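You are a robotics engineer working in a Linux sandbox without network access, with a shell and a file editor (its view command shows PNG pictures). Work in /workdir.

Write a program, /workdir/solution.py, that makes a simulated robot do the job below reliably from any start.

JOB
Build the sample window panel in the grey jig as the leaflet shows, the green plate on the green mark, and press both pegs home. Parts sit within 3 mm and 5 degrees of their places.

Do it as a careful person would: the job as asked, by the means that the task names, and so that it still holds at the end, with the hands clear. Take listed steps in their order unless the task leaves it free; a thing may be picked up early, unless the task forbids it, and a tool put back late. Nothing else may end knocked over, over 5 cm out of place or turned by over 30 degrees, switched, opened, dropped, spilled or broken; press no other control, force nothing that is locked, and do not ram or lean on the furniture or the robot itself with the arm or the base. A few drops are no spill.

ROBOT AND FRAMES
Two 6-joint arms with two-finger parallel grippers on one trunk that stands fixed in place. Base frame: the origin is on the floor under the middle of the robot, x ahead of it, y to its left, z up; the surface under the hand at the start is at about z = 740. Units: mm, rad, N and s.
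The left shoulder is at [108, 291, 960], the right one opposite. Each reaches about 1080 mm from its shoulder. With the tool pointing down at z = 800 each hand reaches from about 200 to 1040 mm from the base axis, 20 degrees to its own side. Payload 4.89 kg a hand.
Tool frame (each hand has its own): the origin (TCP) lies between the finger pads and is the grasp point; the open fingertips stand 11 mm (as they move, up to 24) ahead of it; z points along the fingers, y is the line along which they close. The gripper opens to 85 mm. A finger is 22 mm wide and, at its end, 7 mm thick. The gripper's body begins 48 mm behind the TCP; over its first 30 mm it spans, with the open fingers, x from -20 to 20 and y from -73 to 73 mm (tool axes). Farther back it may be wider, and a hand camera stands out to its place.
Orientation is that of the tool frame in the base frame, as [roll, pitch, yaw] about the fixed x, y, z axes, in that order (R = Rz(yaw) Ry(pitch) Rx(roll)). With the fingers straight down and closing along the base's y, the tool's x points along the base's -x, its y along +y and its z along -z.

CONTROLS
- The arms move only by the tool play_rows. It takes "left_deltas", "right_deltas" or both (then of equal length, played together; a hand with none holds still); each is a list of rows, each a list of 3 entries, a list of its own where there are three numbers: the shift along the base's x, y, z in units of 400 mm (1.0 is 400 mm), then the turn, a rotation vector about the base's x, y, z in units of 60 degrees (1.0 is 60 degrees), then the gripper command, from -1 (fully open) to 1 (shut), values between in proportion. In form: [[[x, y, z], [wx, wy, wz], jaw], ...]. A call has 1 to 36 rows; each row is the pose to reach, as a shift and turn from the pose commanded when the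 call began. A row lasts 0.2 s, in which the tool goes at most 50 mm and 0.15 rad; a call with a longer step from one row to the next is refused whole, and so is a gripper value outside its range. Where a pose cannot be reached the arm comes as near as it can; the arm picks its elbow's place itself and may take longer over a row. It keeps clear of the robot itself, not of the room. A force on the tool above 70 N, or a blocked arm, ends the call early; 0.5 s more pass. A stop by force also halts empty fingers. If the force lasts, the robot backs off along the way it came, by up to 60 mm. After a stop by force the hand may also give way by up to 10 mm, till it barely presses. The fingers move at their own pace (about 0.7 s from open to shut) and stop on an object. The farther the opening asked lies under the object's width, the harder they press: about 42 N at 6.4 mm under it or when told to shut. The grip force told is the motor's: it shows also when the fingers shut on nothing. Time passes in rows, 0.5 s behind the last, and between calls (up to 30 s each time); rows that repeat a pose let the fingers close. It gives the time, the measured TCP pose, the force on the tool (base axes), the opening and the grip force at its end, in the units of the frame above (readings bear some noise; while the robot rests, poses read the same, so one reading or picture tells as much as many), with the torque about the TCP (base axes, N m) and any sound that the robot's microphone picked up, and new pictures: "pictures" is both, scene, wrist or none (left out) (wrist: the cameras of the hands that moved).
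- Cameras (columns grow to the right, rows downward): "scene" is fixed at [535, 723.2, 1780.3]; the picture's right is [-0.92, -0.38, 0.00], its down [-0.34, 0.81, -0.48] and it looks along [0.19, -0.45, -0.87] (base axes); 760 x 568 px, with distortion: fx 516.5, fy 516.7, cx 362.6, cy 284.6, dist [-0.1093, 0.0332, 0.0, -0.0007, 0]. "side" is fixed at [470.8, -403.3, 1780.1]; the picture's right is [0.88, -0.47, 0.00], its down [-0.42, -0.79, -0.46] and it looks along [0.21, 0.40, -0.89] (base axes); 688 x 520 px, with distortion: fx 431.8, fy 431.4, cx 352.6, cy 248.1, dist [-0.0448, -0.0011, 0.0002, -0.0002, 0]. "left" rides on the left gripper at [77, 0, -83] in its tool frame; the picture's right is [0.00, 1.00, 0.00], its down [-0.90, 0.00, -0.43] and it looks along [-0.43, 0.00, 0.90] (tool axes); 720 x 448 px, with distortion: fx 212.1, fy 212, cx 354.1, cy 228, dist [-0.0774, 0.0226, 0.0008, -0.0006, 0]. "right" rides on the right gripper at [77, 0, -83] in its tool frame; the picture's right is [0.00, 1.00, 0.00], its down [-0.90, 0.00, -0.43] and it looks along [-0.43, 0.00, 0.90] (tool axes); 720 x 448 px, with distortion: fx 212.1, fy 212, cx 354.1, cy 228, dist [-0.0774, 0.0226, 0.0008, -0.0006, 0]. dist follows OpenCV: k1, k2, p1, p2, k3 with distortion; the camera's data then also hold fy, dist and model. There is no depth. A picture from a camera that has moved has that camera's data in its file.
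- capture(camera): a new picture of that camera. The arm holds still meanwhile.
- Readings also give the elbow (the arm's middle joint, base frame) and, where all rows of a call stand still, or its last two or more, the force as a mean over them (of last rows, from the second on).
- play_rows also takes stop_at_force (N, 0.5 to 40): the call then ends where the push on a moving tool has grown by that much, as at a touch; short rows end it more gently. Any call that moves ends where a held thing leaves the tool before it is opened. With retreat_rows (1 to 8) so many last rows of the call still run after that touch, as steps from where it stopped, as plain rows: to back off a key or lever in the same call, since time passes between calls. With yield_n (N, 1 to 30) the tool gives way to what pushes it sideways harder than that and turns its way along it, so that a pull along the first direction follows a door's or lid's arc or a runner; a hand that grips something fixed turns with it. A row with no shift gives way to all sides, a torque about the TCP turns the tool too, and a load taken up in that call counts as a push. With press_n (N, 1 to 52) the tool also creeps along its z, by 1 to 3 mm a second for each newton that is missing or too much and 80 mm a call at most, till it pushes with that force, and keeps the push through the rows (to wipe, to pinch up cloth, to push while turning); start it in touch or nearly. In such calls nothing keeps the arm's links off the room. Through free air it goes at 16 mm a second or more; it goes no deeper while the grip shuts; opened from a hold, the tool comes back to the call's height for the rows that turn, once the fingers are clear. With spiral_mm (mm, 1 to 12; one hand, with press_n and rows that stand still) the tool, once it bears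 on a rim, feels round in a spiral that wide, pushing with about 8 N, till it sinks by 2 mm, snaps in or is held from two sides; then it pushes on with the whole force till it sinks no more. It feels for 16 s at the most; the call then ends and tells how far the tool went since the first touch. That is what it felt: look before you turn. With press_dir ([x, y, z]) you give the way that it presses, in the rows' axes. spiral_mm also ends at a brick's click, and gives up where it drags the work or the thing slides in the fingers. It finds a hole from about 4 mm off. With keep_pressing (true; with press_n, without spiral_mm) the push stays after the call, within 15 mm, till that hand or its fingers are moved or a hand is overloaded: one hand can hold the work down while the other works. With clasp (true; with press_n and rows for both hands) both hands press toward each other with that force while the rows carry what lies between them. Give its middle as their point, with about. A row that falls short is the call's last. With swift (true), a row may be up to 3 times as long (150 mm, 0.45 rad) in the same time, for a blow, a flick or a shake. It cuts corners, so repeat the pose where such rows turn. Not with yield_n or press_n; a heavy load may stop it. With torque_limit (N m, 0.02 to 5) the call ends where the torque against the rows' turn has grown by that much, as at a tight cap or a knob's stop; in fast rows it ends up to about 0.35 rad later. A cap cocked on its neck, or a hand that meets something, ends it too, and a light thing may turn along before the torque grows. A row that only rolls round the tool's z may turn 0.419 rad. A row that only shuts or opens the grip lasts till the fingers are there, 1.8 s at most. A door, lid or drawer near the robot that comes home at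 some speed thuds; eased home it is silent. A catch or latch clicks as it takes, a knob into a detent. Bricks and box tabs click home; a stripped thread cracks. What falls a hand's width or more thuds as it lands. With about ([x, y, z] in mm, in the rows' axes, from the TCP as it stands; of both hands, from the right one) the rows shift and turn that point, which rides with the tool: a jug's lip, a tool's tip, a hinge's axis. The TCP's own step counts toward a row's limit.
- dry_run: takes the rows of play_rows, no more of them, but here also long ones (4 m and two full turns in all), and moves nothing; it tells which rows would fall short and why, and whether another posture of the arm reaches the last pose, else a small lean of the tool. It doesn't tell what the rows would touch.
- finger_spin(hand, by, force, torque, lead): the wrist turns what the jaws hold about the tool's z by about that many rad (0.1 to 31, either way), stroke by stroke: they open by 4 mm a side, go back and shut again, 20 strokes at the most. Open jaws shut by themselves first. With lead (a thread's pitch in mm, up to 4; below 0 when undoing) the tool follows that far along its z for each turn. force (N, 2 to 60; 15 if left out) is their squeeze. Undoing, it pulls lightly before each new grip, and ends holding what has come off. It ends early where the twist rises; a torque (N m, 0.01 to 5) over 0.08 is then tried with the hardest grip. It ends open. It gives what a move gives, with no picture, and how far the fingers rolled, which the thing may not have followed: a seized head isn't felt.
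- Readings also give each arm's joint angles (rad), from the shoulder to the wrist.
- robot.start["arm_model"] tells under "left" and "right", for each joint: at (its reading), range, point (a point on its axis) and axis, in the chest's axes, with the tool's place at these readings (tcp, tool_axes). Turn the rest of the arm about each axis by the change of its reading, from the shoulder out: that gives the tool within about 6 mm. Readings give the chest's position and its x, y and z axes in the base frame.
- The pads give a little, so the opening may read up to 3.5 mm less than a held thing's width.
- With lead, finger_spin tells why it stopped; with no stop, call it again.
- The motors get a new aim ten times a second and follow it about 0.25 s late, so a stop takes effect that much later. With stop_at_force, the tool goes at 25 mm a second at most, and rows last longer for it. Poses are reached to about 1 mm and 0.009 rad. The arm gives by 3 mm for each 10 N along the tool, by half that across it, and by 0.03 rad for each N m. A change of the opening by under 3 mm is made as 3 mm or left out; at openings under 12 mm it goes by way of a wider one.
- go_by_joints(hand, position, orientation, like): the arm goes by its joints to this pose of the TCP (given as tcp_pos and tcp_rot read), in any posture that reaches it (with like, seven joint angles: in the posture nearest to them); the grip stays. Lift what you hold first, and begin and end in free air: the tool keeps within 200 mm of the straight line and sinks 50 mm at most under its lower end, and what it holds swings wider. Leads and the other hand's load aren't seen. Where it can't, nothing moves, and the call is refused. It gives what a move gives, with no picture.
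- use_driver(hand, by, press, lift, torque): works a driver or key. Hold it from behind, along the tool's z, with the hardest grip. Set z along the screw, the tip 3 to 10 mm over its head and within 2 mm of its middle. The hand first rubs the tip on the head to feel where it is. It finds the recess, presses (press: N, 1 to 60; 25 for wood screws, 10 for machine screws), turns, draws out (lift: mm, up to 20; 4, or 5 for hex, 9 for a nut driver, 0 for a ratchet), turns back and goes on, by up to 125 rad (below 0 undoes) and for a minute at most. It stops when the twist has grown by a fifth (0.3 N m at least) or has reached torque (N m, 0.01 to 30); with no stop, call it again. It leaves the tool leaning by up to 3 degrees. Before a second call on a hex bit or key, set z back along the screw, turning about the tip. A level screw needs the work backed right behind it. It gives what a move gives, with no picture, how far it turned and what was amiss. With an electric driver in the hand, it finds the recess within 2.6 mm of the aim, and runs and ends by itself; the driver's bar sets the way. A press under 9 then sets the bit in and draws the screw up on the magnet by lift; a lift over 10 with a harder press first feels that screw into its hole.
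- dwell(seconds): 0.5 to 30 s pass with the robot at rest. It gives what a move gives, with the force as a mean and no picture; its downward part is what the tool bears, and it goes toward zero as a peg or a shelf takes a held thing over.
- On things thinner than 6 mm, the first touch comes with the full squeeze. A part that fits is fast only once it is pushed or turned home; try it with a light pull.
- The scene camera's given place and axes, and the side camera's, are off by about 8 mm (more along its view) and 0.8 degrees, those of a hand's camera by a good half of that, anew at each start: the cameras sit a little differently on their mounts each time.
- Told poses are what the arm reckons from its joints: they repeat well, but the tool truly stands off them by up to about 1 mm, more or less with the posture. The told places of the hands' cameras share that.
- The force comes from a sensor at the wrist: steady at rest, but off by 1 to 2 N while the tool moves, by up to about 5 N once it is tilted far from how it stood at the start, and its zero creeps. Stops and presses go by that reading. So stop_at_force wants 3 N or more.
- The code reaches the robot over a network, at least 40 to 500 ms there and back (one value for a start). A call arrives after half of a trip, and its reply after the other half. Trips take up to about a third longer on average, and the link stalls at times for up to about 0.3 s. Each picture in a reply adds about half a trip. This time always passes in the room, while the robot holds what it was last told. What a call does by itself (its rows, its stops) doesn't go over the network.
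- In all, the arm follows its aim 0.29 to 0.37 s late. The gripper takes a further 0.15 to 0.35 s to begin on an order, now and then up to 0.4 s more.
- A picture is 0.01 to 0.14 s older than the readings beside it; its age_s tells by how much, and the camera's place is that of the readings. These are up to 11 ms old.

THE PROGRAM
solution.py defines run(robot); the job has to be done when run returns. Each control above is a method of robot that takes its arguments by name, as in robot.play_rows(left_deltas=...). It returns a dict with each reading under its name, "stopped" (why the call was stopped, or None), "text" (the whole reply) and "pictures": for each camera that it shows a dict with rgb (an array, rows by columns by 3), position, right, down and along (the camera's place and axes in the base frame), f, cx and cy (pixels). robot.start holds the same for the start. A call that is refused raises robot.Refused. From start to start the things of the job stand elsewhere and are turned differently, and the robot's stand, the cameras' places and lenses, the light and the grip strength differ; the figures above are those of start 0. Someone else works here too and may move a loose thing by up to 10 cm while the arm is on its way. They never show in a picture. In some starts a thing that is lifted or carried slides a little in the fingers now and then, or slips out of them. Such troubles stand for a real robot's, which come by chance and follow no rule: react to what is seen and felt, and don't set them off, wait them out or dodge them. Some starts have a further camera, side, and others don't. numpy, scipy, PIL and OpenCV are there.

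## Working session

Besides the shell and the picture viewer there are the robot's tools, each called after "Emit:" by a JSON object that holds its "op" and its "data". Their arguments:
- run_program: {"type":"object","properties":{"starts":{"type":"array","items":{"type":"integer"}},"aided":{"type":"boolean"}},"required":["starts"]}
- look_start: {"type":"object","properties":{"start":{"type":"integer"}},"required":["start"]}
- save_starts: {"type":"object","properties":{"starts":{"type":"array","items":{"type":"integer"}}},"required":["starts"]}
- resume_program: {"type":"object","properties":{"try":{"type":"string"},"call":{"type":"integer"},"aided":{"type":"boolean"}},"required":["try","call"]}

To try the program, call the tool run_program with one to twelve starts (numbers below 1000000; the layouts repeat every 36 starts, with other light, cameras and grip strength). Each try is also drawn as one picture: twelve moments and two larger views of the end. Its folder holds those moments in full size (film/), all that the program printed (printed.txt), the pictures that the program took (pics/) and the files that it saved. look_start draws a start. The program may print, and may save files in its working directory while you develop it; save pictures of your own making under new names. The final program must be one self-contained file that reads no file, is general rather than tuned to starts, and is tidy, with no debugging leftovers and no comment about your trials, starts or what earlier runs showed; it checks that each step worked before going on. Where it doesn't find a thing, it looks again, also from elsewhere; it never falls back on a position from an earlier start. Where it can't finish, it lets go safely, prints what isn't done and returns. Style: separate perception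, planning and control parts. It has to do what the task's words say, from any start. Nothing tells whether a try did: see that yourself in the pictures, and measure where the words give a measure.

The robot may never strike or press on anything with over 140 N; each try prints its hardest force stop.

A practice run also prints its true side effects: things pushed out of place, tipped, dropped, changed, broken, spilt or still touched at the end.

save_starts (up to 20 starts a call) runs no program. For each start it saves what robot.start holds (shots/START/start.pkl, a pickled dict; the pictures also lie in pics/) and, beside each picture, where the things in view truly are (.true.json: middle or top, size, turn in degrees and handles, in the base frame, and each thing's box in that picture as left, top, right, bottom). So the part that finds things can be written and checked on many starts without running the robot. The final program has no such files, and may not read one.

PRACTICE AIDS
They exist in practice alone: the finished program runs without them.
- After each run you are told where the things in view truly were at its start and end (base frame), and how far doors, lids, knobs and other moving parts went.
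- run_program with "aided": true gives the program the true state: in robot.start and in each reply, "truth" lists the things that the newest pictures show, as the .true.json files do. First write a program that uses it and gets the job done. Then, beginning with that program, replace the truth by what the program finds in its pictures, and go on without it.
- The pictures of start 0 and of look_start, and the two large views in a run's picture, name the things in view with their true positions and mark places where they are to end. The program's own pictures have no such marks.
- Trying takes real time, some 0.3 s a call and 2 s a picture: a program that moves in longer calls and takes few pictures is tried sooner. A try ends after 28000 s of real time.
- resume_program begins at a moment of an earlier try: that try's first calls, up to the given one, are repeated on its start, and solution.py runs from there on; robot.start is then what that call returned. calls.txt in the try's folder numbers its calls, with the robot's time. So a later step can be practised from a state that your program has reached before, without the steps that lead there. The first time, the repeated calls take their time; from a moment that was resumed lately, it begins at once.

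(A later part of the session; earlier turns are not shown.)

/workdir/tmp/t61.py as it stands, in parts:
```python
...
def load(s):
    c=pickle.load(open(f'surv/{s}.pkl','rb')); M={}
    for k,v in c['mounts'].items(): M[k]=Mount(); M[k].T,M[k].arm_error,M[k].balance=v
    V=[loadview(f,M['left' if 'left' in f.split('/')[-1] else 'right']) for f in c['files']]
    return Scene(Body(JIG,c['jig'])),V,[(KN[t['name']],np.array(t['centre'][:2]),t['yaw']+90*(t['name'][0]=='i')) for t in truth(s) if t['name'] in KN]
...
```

View /workdir/tmp/v1.png

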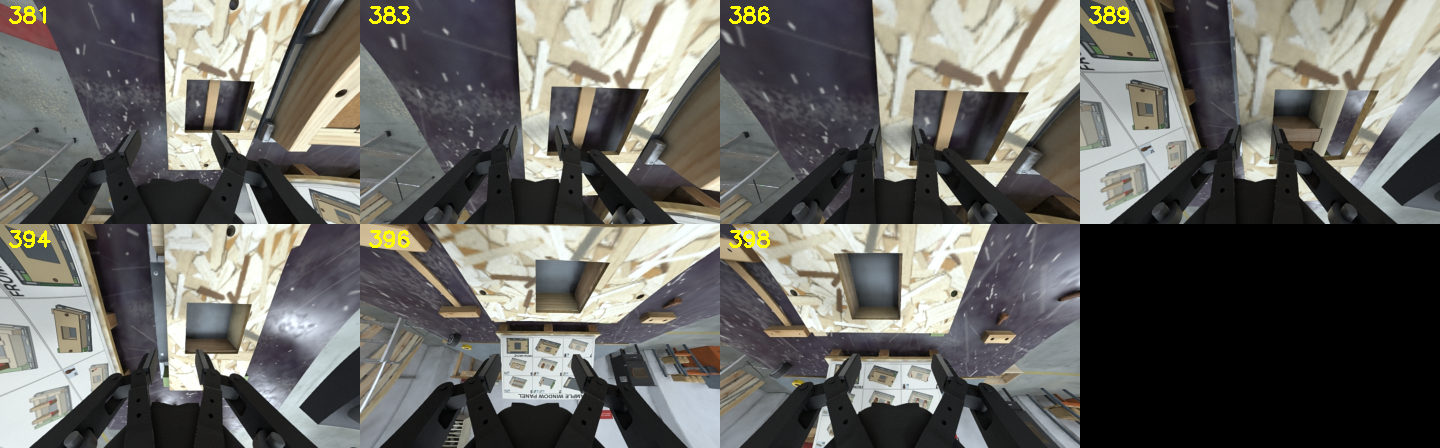

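Emit:
{"op": "run_program", "data": {"starts": [51840,51842,51843,51844,51846,51848,51850,51851,51852,51859,51861,51872], "aided": false}}

```text
start 51840: the program ran to its end; ended at 1102 s after 457 calls; force stops 0; side effects: none; picture: runs/038_start51840/film.png
truly, at the start (base frame, mm): sole plate middle [740.0, 550.0, 771.0], turned -177.0 degrees; head plate middle [732.0, 628.0, 771.0], turned 180.0 degrees; wall stud middle [728.0, 411.0, 771.0], turned -4.0 degrees; window trimmer middle [939.0, 326.0, 771.0], turned -97.0 degrees; insulation block middle [601.0, -357.0, 770.0], turned -48.0 degrees; wall stud middle [743.0, 478.0, 771.0], turned 1.0 degrees; window trimmer middle [931.0, 137.0, 771.0], turned -70.0 degrees; insulation block middle [877.0, -382.0, 770.0], turned 111.0 degrees; sheathing board middle [775.0, -170.0, 776.0], turned 0.0 degrees; oak peg middle [812.0, 697.0, 749.0], turned 45.0 degrees; oak peg middle [864.0, 680.0, 749.0], turned -168.0 degrees
truly, at the end (base frame, mm): sole plate middle [730.0, 321.0, 789.0], turned -180.0 degrees; head plate middle [731.0, -1.0, 789.0], turned 0.0 degrees; wall stud middle [811.0, 159.0, 789.0], turned 90.0 degrees; window trimmer middle [731.0, 84.0, 789.0], turned 180.0 degrees; insulation block middle [730.0, 42.0, 788.0], turned -90.0 degrees; wall stud middle [649.0, 159.0, 789.0], turned -90.0 degrees; window trimmer middle [730.0, 234.0, 789.0], turned 180.0 degrees; insulation block middle [730.0, 276.0, 788.0], turned 90.0 degrees; sheathing board middle [731.0, 160.0, 825.0], turned -90.0 degrees; oak peg middle [730.0, 321.0, 823.0], turned 78.0 degrees; oak peg middle [731.0, -1.0, 822.0], turned 133.0 degrees
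The panel is built.

start 51842: the program ran to its end; ended at 1059 s after 454 calls; force stops 0; side effects: none; picture: runs/038_start51842/film.png
truly, at the start (base frame, mm): sole plate middle [742.0, 447.0, 771.0], turned 176.0 degrees; head plate middle [750.0, 519.0, 771.0], turned 177.0 degrees; wall stud middle [1003.0, 462.0, 771.0], turned 71.0 degrees; window trimmer middle [920.0, 144.0, 771.0], turned -93.0 degrees; insulation block middle [697.0, -488.0, 770.0], turned 5.0 degrees; wall stud middle [739.0, 346.0, 771.0], turned 10.0 degrees; window trimmer middle [919.0, -37.0, 771.0], turned -91.0 degrees; insulation block middle [948.0, -471.0, 770.0], turned 118.0 degrees; sheathing board middle [775.0, -270.0, 776.0], turned 0.0 degrees; oak peg middle [665.0, 575.0, 749.0], turned 38.0 degrees; oak peg middle [772.0, 619.0, 749.0], turned -163.0 degrees
truly, at the end (base frame, mm): sole plate middle [731.0, 220.0, 789.0], turned 180.0 degrees; head plate middle [730.0, -102.0, 789.0], turned 0.0 degrees; wall stud middle [811.0, 59.0, 789.0], turned 90.0 degrees; window trimmer middle [730.0, 134.0, 789.0], turned -180.0 degrees; insulation block middle [732.0, 178.0, 788.0], turned -90.0 degrees; wall stud middle [649.0, 59.0, 789.0], turned -90.0 degrees; window trimmer middle [729.0, -16.0, 789.0], turned 0.0 degrees; insulation block middle [730.0, -58.0, 788.0], turned 90.0 degrees; sheathing board middle [730.0, 60.0, 825.0], turned 90.0 degrees; oak peg middle [731.0, 220.0, 823.0], turned -48.0 degrees; oak peg middle [730.0, -101.0, 823.0], turned 109.0 degrees
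Setback: the insulation block is not where it was
The panel is built.

start 51843: the program ran to its end; ended at 1141 s after 510 calls; force stops 0; side effects: none; picture: runs/038_start51843/film.png
truly, at the start (base frame, mm): sole plate middle [677.0, 347.0, 771.0], turned 179.0 degrees; head plate middle [624.0, 424.0, 771.0], turned 172.0 degrees; wall stud middle [637.0, 217.0, 771.0], turned 178.0 degrees; window trimmer middle [872.0, 70.0, 771.0], turned -92.0 degrees; insulation block middle [483.0, -505.0, 770.0], turned -23.0 degrees; wall stud middle [767.0, 288.0, 771.0], turned -180.0 degrees; window trimmer middle [874.0, -132.0, 771.0], turned -95.0 degrees; insulation block middle [802.0, -557.0, 770.0], turned -26.0 degrees; sheathing board middle [725.0, -370.0, 776.0], turned 0.0 degrees; oak peg middle [840.0, 493.0, 749.0], turned 53.0 degrees; oak peg middle [874.0, 219.0, 749.0], turned -152.0 degrees
truly, at the end (base frame, mm): sole plate middle [680.0, 120.0, 789.0], turned 180.0 degrees; head plate middle [680.0, -202.0, 789.0], turned 0.0 degrees; wall stud middle [761.0, -41.0, 789.0], turned 90.0 degrees; window trimmer middle [680.0, 33.0, 789.0], turned 180.0 degrees; insulation block middle [681.0, -159.0, 788.0], turned 90.0 degrees; wall stud middle [599.0, -41.0, 789.0], turned -90.0 degrees; window trimmer middle [681.0, -116.0, 789.0], turned 180.0 degrees; insulation block middle [679.0, 76.0, 788.0], turned -90.0 degrees; sheathing board middle [681.0, -41.0, 825.0], turned 90.0 degrees; oak peg middle [680.0, 120.0, 823.0], turned 107.0 degrees; oak peg middle [680.0, -202.0, 823.0], turned -161.0 degrees
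Setback: the trimmer has slipped out of the fingers
Setback: the insulation block has slipped out of the fingers
The panel is built.

start 51844: the program ran to its end; ended at 1190 s after 463 calls; force stops 0; side effects: none; picture: runs/038_start51844/film.png
truly, at the start (base frame, mm): sole plate middle [665.0, 439.0, 771.0], turned -179.0 degrees; head plate middle [850.0, 603.0, 771.0], turned -2.0 degrees; wall stud middle [692.0, 300.0, 771.0], turned -2.0 degrees; window trimmer middle [881.0, 166.0, 771.0], turned -97.0 degrees; insulation block middle [522.0, -463.0, 770.0], turned 120.0 degrees; wall stud middle [651.0, 372.0, 771.0], turned -3.0 degrees; window trimmer middle [876.0, -52.0, 771.0], turned 77.0 degrees; insulation block middle [737.0, -489.0, 770.0], turned -177.0 degrees; sheathing board middle [725.0, -270.0, 776.0], turned 0.0 degrees; oak peg middle [548.0, 508.0, 749.0], turned -24.0 degrees; oak peg middle [928.0, 340.0, 749.0], turned 131.0 degrees
truly, at the end (base frame, mm): sole plate middle [680.0, 221.0, 789.0], turned 180.0 degrees; head plate middle [680.0, -102.0, 789.0], turned 0.0 degrees; wall stud middle [761.0, 59.0, 789.0], turned 90.0 degrees; window trimmer middle [680.0, 134.0, 789.0], turned -180.0 degrees; insulation block middle [680.0, -58.0, 788.0], turned 90.0 degrees; wall stud middle [599.0, 59.0, 789.0], turned -90.0 degrees; window trimmer middle [680.0, -16.0, 789.0], turned 0.0 degrees; insulation block middle [680.0, 176.0, 788.0], turned -90.0 degrees; sheathing board middle [680.0, 60.0, 825.0], turned 90.0 degrees; oak peg middle [680.0, -102.0, 823.0], turned -130.0 degrees; oak peg middle [680.0, 221.0, 823.0], turned 160.0 degrees
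Setback: the stud is not where it was
The panel is built.

start 51846: the program ran to its end; ended at 1088 s after 443 calls; force stops 0; side effects: none; picture: runs/038_start51846/film.png
truly, at the start (base frame, mm): sole plate middle [563.0, 415.0, 771.0], turned -175.0 degrees; head plate middle [549.0, 559.0, 771.0], turned 31.0 degrees; wall stud middle [633.0, 257.0, 771.0], turned 2.0 degrees; window trimmer middle [843.0, 215.0, 771.0], turned -106.0 degrees; insulation block middle [440.0, -528.0, 770.0], turned -39.0 degrees; wall stud middle [619.0, 337.0, 771.0], turned -1.0 degrees; window trimmer middle [820.0, -87.0, 771.0], turned -65.0 degrees; insulation block middle [806.0, -494.0, 770.0], turned 77.0 degrees; sheathing board middle [675.0, -320.0, 776.0], turned 0.0 degrees; oak peg middle [942.0, 370.0, 749.0], turned -173.0 degrees; oak peg middle [838.0, 516.0, 749.0], turned 95.0 degrees
truly, at the end (base frame, mm): sole plate middle [631.0, 170.0, 789.0], turned 180.0 degrees; head plate middle [630.0, -152.0, 789.0], turned 0.0 degrees; wall stud middle [711.0, 9.0, 789.0], turned 90.0 degrees; window trimmer middle [630.0, 84.0, 789.0], turned 180.0 degrees; insulation block middle [631.0, -109.0, 788.0], turned 90.0 degrees; wall stud middle [549.0, 9.0, 789.0], turned -90.0 degrees; window trimmer middle [630.0, -65.0, 789.0], turned 0.0 degrees; insulation block middle [630.0, 127.0, 788.0], turned 90.0 degrees; sheathing board middle [630.0, 9.0, 825.0], turned 90.0 degrees; oak peg middle [630.0, -152.0, 822.0], turned 108.0 degrees; oak peg middle [631.0, 170.0, 823.0], turned 143.0 degrees
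The panel is built.

start 51848: the program ran to its end; ended at 939 s after 426 calls; force stops 0; side effects: none; picture: runs/038_start51848/film.png
truly, at the start (base frame, mm): sole plate middle [625.0, 450.0, 771.0], turned 179.0 degrees; head plate middle [582.0, 587.0, 771.0], turned -46.0 degrees; wall stud middle [627.0, 317.0, 771.0], turned 2.0 degrees; window trimmer middle [823.0, 173.0, 771.0], turned 94.0 degrees; insulation block middle [487.0, -448.0, 770.0], turned -108.0 degrees; wall stud middle [587.0, 386.0, 771.0], turned 1.0 degrees; window trimmer middle [846.0, -53.0, 771.0], turned -96.0 degrees; insulation block middle [691.0, -468.0, 770.0], turned 136.0 degrees; sheathing board middle [675.0, -270.0, 776.0], turned 0.0 degrees; oak peg middle [740.0, 541.0, 749.0], turned 78.0 degrees; oak peg middle [855.0, 348.0, 749.0], turned 117.0 degrees
truly, at the end (base frame, mm): sole plate middle [631.0, 220.0, 789.0], turned 180.0 degrees; head plate middle [630.0, -102.0, 789.0], turned 0.0 degrees; wall stud middle [711.0, 59.0, 789.0], turned 90.0 degrees; window trimmer middle [630.0, 134.0, 789.0], turned 0.0 degrees; insulation block middle [631.0, 177.0, 788.0], turned -90.0 degrees; wall stud middle [549.0, 59.0, 789.0], turned -90.0 degrees; window trimmer middle [630.0, -16.0, 789.0], turned 0.0 degrees; insulation block middle [631.0, -59.0, 788.0], turned 90.0 degrees; sheathing board middle [631.0, 58.0, 825.0], turned 90.0 degrees; oak peg middle [631.0, 220.0, 823.0], turned 11.0 degrees; oak peg middle [630.0, -102.0, 823.0], turned 106.0 degrees
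The panel is built.

start 51850: the program ran to its end; ended at 1024 s after 452 calls; force stops 0; side effects: none; picture: runs/038_start51850/film.png
truly, at the start (base frame, mm): sole plate middle [645.0, 558.0, 771.0], turned -179.0 degrees; head plate middle [669.0, 653.0, 771.0], turned -173.0 degrees; wall stud middle [726.0, 401.0, 771.0], turned 174.0 degrees; window trimmer middle [928.0, 244.0, 771.0], turned -105.0 degrees; insulation block middle [586.0, -344.0, 770.0], turned 118.0 degrees; wall stud middle [755.0, 480.0, 771.0], turned 1.0 degrees; window trimmer middle [932.0, 45.0, 771.0], turned -104.0 degrees; insulation block middle [793.0, -323.0, 770.0], turned 82.0 degrees; sheathing board middle [775.0, -170.0, 776.0], turned 0.0 degrees; oak peg middle [956.0, 416.0, 749.0], turned 5.0 degrees; oak peg middle [886.0, 668.0, 749.0], turned -122.0 degrees
truly, at the end (base frame, mm): sole plate middle [730.0, 321.0, 789.0], turned 180.0 degrees; head plate middle [730.0, -2.0, 789.0], turned 0.0 degrees; wall stud middle [811.0, 160.0, 789.0], turned 90.0 degrees; window trimmer middle [730.0, 85.0, 789.0], turned 180.0 degrees; insulation block middle [730.0, 278.0, 788.0], turned 90.0 degrees; wall stud middle [648.0, 160.0, 789.0], turned -90.0 degrees; window trimmer middle [730.0, 235.0, 789.0], turned -180.0 degrees; insulation block middle [730.0, 41.0, 788.0], turned 90.0 degrees; sheathing board middle [730.0, 160.0, 825.0], turned -90.0 degrees; oak peg middle [730.0, 321.0, 823.0], turned -48.0 degrees; oak peg middle [730.0, -2.0, 822.0], turned -150.0 degrees
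Setback: the trimmer is not where it was
The panel is built.

start 51851: the program ran to its end; ended at 1091 s after 450 calls; force stops 0; side effects: none; picture: runs/038_start51851/film.png
truly, at the start (base frame, mm): sole plate middle [1046.0, 456.0, 771.0], turned 73.0 degrees; head plate middle [659.0, 505.0, 771.0], turned -1.0 degrees; wall stud middle [838.0, 259.0, 771.0], turned 11.0 degrees; window trimmer middle [925.0, 91.0, 771.0], turned -104.0 degrees; insulation block middle [517.0, -386.0, 770.0], turned -134.0 degrees; wall stud middle [713.0, 351.0, 771.0], turned -3.0 degrees; window trimmer middle [937.0, -127.0, 771.0], turned -85.0 degrees; insulation block middle [726.0, -519.0, 770.0], turned 19.0 degrees; sheathing board middle [775.0, -320.0, 776.0], turned 0.0 degrees; oak peg middle [923.0, 579.0, 749.0], turned 16.0 degrees; oak peg middle [766.0, 437.0, 749.0], turned 70.0 degrees
truly, at the end (base frame, mm): sole plate middle [731.0, 170.0, 789.0], turned 180.0 degrees; head plate middle [729.0, -152.0, 789.0], turned 0.0 degrees; wall stud middle [811.0, 9.0, 789.0], turned 90.0 degrees; window trimmer middle [730.0, 83.0, 789.0], turned 180.0 degrees; insulation block middle [730.0, 127.0, 788.0], turned -90.0 degrees; wall stud middle [649.0, 9.0, 789.0], turned -90.0 degrees; window trimmer middle [730.0, -66.0, 789.0], turned 0.0 degrees; insulation block middle [730.0, -108.0, 788.0], turned 90.0 degrees; sheathing board middle [730.0, 10.0, 825.0], turned 90.0 degrees; oak peg middle [730.0, -152.0, 822.0], turned 47.0 degrees; oak peg middle [731.0, 170.0, 823.0], turned 37.0 degrees
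The panel is built.

start 51852: the program ran to its end; ended at 1017 s after 441 calls; force stops 0; side effects: none; picture: runs/038_start51852/film.png
truly, at the start (base frame, mm): sole plate middle [679.0, 450.0, 771.0], turned -180.0 degrees; head plate middle [703.0, 517.0, 771.0], turned -180.0 degrees; wall stud middle [670.0, 311.0, 771.0], turned 177.0 degrees; window trimmer middle [868.0, 247.0, 771.0], turned -87.0 degrees; insulation block middle [607.0, -490.0, 770.0], turned -99.0 degrees; wall stud middle [701.0, 381.0, 771.0], turned -2.0 degrees; window trimmer middle [887.0, 4.0, 771.0], turned 69.0 degrees; insulation block middle [756.0, -515.0, 770.0], turned 69.0 degrees; sheathing board middle [725.0, -270.0, 776.0], turned 0.0 degrees; oak peg middle [976.0, 466.0, 749.0], turned 80.0 degrees; oak peg middle [813.0, 596.0, 749.0], turned -139.0 degrees
truly, at the end (base frame, mm): sole plate middle [680.0, 221.0, 789.0], turned -180.0 degrees; head plate middle [680.0, -102.0, 789.0], turned 0.0 degrees; wall stud middle [762.0, 59.0, 789.0], turned 90.0 degrees; window trimmer middle [680.0, 133.0, 789.0], turned -180.0 degrees; insulation block middle [679.0, -59.0, 788.0], turned 90.0 degrees; wall stud middle [599.0, 59.0, 789.0], turned -90.0 degrees; window trimmer middle [680.0, -16.0, 789.0], turned 0.0 degrees; insulation block middle [680.0, 177.0, 788.0], turned 90.0 degrees; sheathing board middle [680.0, 60.0, 825.0], turned 90.0 degrees; oak peg middle [680.0, -102.0, 823.0], turned 78.0 degrees; oak peg middle [680.0, 221.0, 823.0], turned -139.0 degrees
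The panel is built.

start 51859: the program ran to its end; ended at 1157 s after 514 calls; force stops 0; side effects: none; picture: runs/038_start51859/film.png
truly, at the start (base frame, mm): sole plate middle [551.0, 554.0, 771.0], turned 176.0 degrees; head plate middle [571.0, 685.0, 771.0], turned 146.0 degrees; wall stud middle [903.0, 504.0, 771.0], turned 88.0 degrees; window trimmer middle [879.0, 211.0, 771.0], turned -95.0 degrees; insulation block middle [430.0, -327.0, 770.0], turned 53.0 degrees; wall stud middle [700.0, 468.0, 771.0], turned 170.0 degrees; window trimmer middle [904.0, 37.0, 771.0], turned -95.0 degrees; insulation block middle [894.0, -326.0, 770.0], turned 86.0 degrees; sheathing board middle [725.0, -170.0, 776.0], turned 0.0 degrees; oak peg middle [1044.0, 444.0, 749.0], turned 101.0 degrees; oak peg middle [879.0, 713.0, 749.0], turned 125.0 degrees
truly, at the end (base frame, mm): sole plate middle [680.0, 320.0, 789.0], turned -180.0 degrees; head plate middle [681.0, -2.0, 789.0], turned 0.0 degrees; wall stud middle [599.0, 159.0, 789.0], turned -90.0 degrees; window trimmer middle [681.0, 84.0, 789.0], turned -180.0 degrees; insulation block middle [681.0, 277.0, 788.0], turned -90.0 degrees; wall stud middle [762.0, 160.0, 789.0], turned 90.0 degrees; window trimmer middle [681.0, 234.0, 789.0], turned -180.0 degrees; insulation block middle [680.0, 41.0, 788.0], turned 91.0 degrees; sheathing board middle [680.0, 160.0, 825.0], turned -90.0 degrees; oak peg middle [681.0, -1.0, 822.0], turned 111.0 degrees; oak peg middle [680.0, 320.0, 823.0], turned 117.0 degrees
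Setback: the head plate has slipped out of the fingers
Setback: the peg has slipped out of the fingers
The panel is built.

start 51861: the program ran to its end; ended at 1248 s after 551 calls; force stops 0; side effects: none; picture: runs/038_start51861/film.png
truly, at the start (base frame, mm): sole plate middle [724.0, 408.0, 771.0], turned -179.0 degrees; head plate middle [672.0, 494.0, 771.0], turned 170.0 degrees; wall stud middle [756.0, 258.0, 771.0], turned -5.0 degrees; window trimmer middle [957.0, 295.0, 771.0], turned -84.0 degrees; insulation block middle [685.0, -533.0, 770.0], turned -55.0 degrees; wall stud middle [765.0, 336.0, 771.0], turned 1.0 degrees; window trimmer middle [942.0, -15.0, 771.0], turned -92.0 degrees; insulation block middle [845.0, -472.0, 770.0], turned -84.0 degrees; sheathing board middle [775.0, -320.0, 776.0], turned 0.0 degrees; oak peg middle [962.0, 156.0, 749.0], turned 129.0 degrees; oak peg middle [938.0, 555.0, 749.0], turned 98.0 degrees
truly, at the end (base frame, mm): sole plate middle [731.0, 171.0, 789.0], turned 180.0 degrees; head plate middle [730.0, -152.0, 789.0], turned 0.0 degrees; wall stud middle [812.0, 9.0, 789.0], turned 90.0 degrees; window trimmer middle [730.0, 83.0, 789.0], turned 180.0 degrees; insulation block middle [729.0, -108.0, 788.0], turned -90.0 degrees; wall stud middle [649.0, 9.0, 789.0], turned -90.0 degrees; window trimmer middle [730.0, -66.0, 789.0], turned 0.0 degrees; insulation block middle [730.0, 128.0, 788.0], turned -90.0 degrees; sheathing board middle [731.0, 10.0, 825.0], turned 90.0 degrees; oak peg middle [730.0, -152.0, 823.0], turned 100.0 degrees; oak peg middle [731.0, 171.0, 823.0], turned 138.0 degrees
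Setback: the trimmer has slipped out of the fingers
Setback: the board has slipped out of the fingers
The panel is built.

start 51872: the program ran to its end; ended at 1087 s after 482 calls; force stops 0; side effects: none; picture: runs/038_start51872/film.png
truly, at the start (base frame, mm): sole plate middle [698.0, 558.0, 771.0], turned 177.0 degrees; head plate middle [584.0, 669.0, 771.0], turned 167.0 degrees; wall stud middle [732.0, 417.0, 771.0], turned 2.0 degrees; window trimmer middle [904.0, 275.0, 771.0], turned -88.0 degrees; insulation block middle [626.0, -368.0, 770.0], turned -46.0 degrees; wall stud middle [712.0, 493.0, 771.0], turned 1.0 degrees; window trimmer middle [886.0, 58.0, 771.0], turned -95.0 degrees; insulation block middle [781.0, -336.0, 770.0], turned 62.0 degrees; sheathing board middle [725.0, -170.0, 776.0], turned 0.0 degrees; oak peg middle [995.0, 438.0, 749.0], turned 114.0 degrees; oak peg middle [952.0, 546.0, 749.0], turned 24.0 degrees
truly, at the end (base frame, mm): sole plate middle [680.0, 321.0, 789.0], turned -180.0 degrees; head plate middle [680.0, -1.0, 789.0], turned 0.0 degrees; wall stud middle [761.0, 159.0, 789.0], turned 90.0 degrees; window trimmer middle [680.0, 234.0, 789.0], turned -1.0 degrees; insulation block middle [680.0, 278.0, 788.0], turned -91.0 degrees; wall stud middle [599.0, 160.0, 789.0], turned -90.0 degrees; insulation block middle [679.0, 41.0, 788.0], turned 90.0 degrees; sheathing board middle [679.0, 161.0, 825.0], turned -90.0 degrees; oak peg middle [680.0, -1.0, 823.0], turned 108.0 degrees; oak peg middle [680.0, 321.0, 823.0], turned 75.0 degrees
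Setback: the sole plate is not where it was
The panel is built.
```

```bash
cd /workdir/tmp && ls ../runs/038_start51872/pics | grep png | tail -40 | tr '\n' ' ' | sed 's/.png//g; s/_left/L/g; s/_right/R/g'; python3 - <<'E'
import cv2,numpy as np,glob,json
F=[f for f in sorted(glob.glob('../runs/038_start51872/pics/*.png')) if 'left' in f or 'right' in f]
# views of the jig from view_jig: camera over the jig, 1000..1100 high
S=[f for f in F if int(f.split('/')[-1][:3])>380 and (lambda p: abs(p[1]-160)<70 and 980<p[2]<1080 and p[0]<720)(json.load(open(f[:-4]+'.json'))['position'])]
print(); print([f.split('/')[-1] for f in S])
ims=[]
for f in S[:4]:
    im=cv2.imread(f); cv2.putText(im,f.split('/')[-1][:3],(8,22),0,0.7,(0,255,255),2); ims.append(im)
ims+=[ims[0]*0]*(-len(ims)%2)
cv2.imwrite('v1.png',np.vstack([np.hstack(ims[i:i+2]) for i in range(0,len(ims),2)]))
E
```

```text
323R 327R 345R 348R 351R 364R 366R 369R 379L 381L 384L 387L 405L 408L 412L 422R 424R 426R 428R 431R 434R 440R 443L 445L 447L 449L 451L 453L 455L 457L 466L 477L 486L 488L 500R 502R 504R 506R 514R 526R 
['422_right.png', '424_right.png', '451_left.png', '500_right.png', '502_right.png']
```

View /workdir/tmp/v1.png

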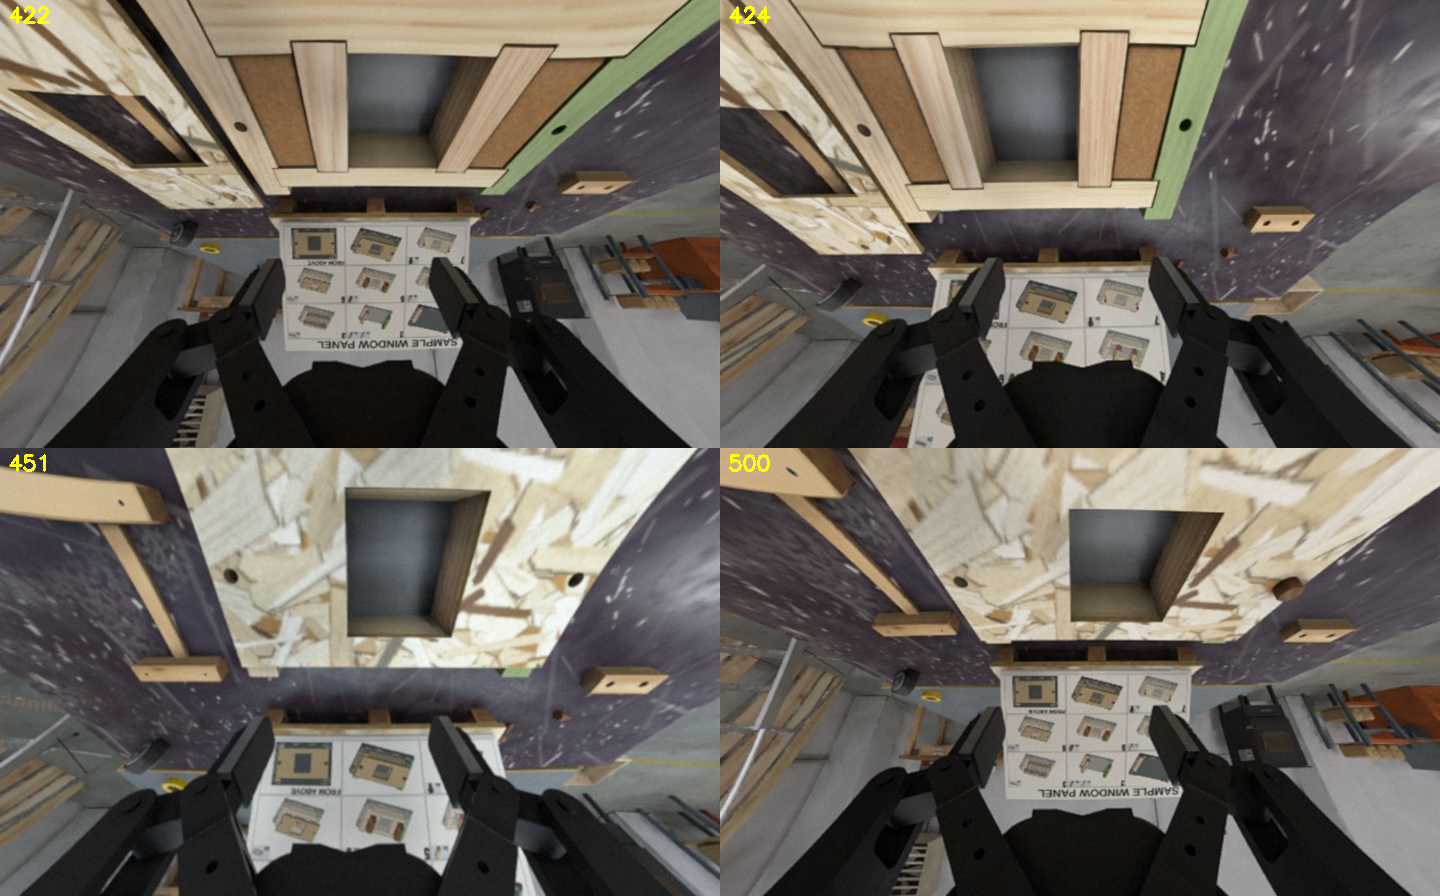

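```bash
cd /workdir && md5sum solution.py runs/037_start3670/solution.py runs/038_start51872/solution.py; grep -nE "\blog\(|_dbg|_state|open\(|pickle|truth|imread|imwrite|__import__|TODO" solution.py; grep -nE "^(import|from) " solution.py; grep -n "print(" solution.py; sed -n 1,14p solution.py; cat runs/037_*/printed.txt runs/038_*/printed.txt | sort | uniq -c; grep -l slipped runs/037_*/printed.txt runs/038_*/printed.txt | wc -l; grep -l "not where" runs/037_*/printed.txt runs/038_*/printed.txt | wc -l
```

```text
8c6b81073eef23deb42f79e0edb34f16  solution.py
8c6b81073eef23deb42f79e0edb34f16  runs/037_start3670/solution.py
8c6b81073eef23deb42f79e0edb34f16  runs/038_start51872/solution.py
616:        shade = np.log(view.colours(view.project(apply(T, self.points))).sum(-1) + 20)
6:import contextlib
7:import copy
8:import functools
9:import itertools
10:from collections import namedtuple
12:import cv2
13:import numpy as np
14:from scipy.spatial.transform import Rotation
2105:                print("Setback:", snag)
2415:                print("Setback:", trouble)
2441:        print("Stopped:", trouble)
2445:        print("Not in place: " + ", ".join(job.undone()) if job.undone() else "The panel is built.")
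"""Builds the sample window panel in its jig: plates, studs, trimmers, insulation, board and pegs.

Parts of this file: geometry and models, perception, planning, control, and the job itself.
Lengths are in mm, angles in rad, poses are 4 x 4 matrices in the base frame unless said otherwise.
"""
import contextlib
import copy
import functools
import itertools
from collections import namedtuple

import cv2
import numpy as np
from scipy.spatial.transform import Rotation
      1 Setback: the board has slipped out of the fingers
      1 Setback: the board is not home
      1 Setback: the head plate has slipped out of the fingers
      1 Setback: the head plate is not where it was
      1 Setback: the insulation block has slipped out of the fingers
      1 Setback: the insulation block is not where it was
      2 Setback: the peg has slipped out of the fingers
      1 Setback: the sole plate is not where it was
      1 Setback: the stud has slipped out of the fingers
      2 Setback: the stud is not where it was
      2 Setback: the trimmer has slipped out of the fingers
      1 Setback: the trimmer is not where it was
     24 The panel is built.
5
6
```

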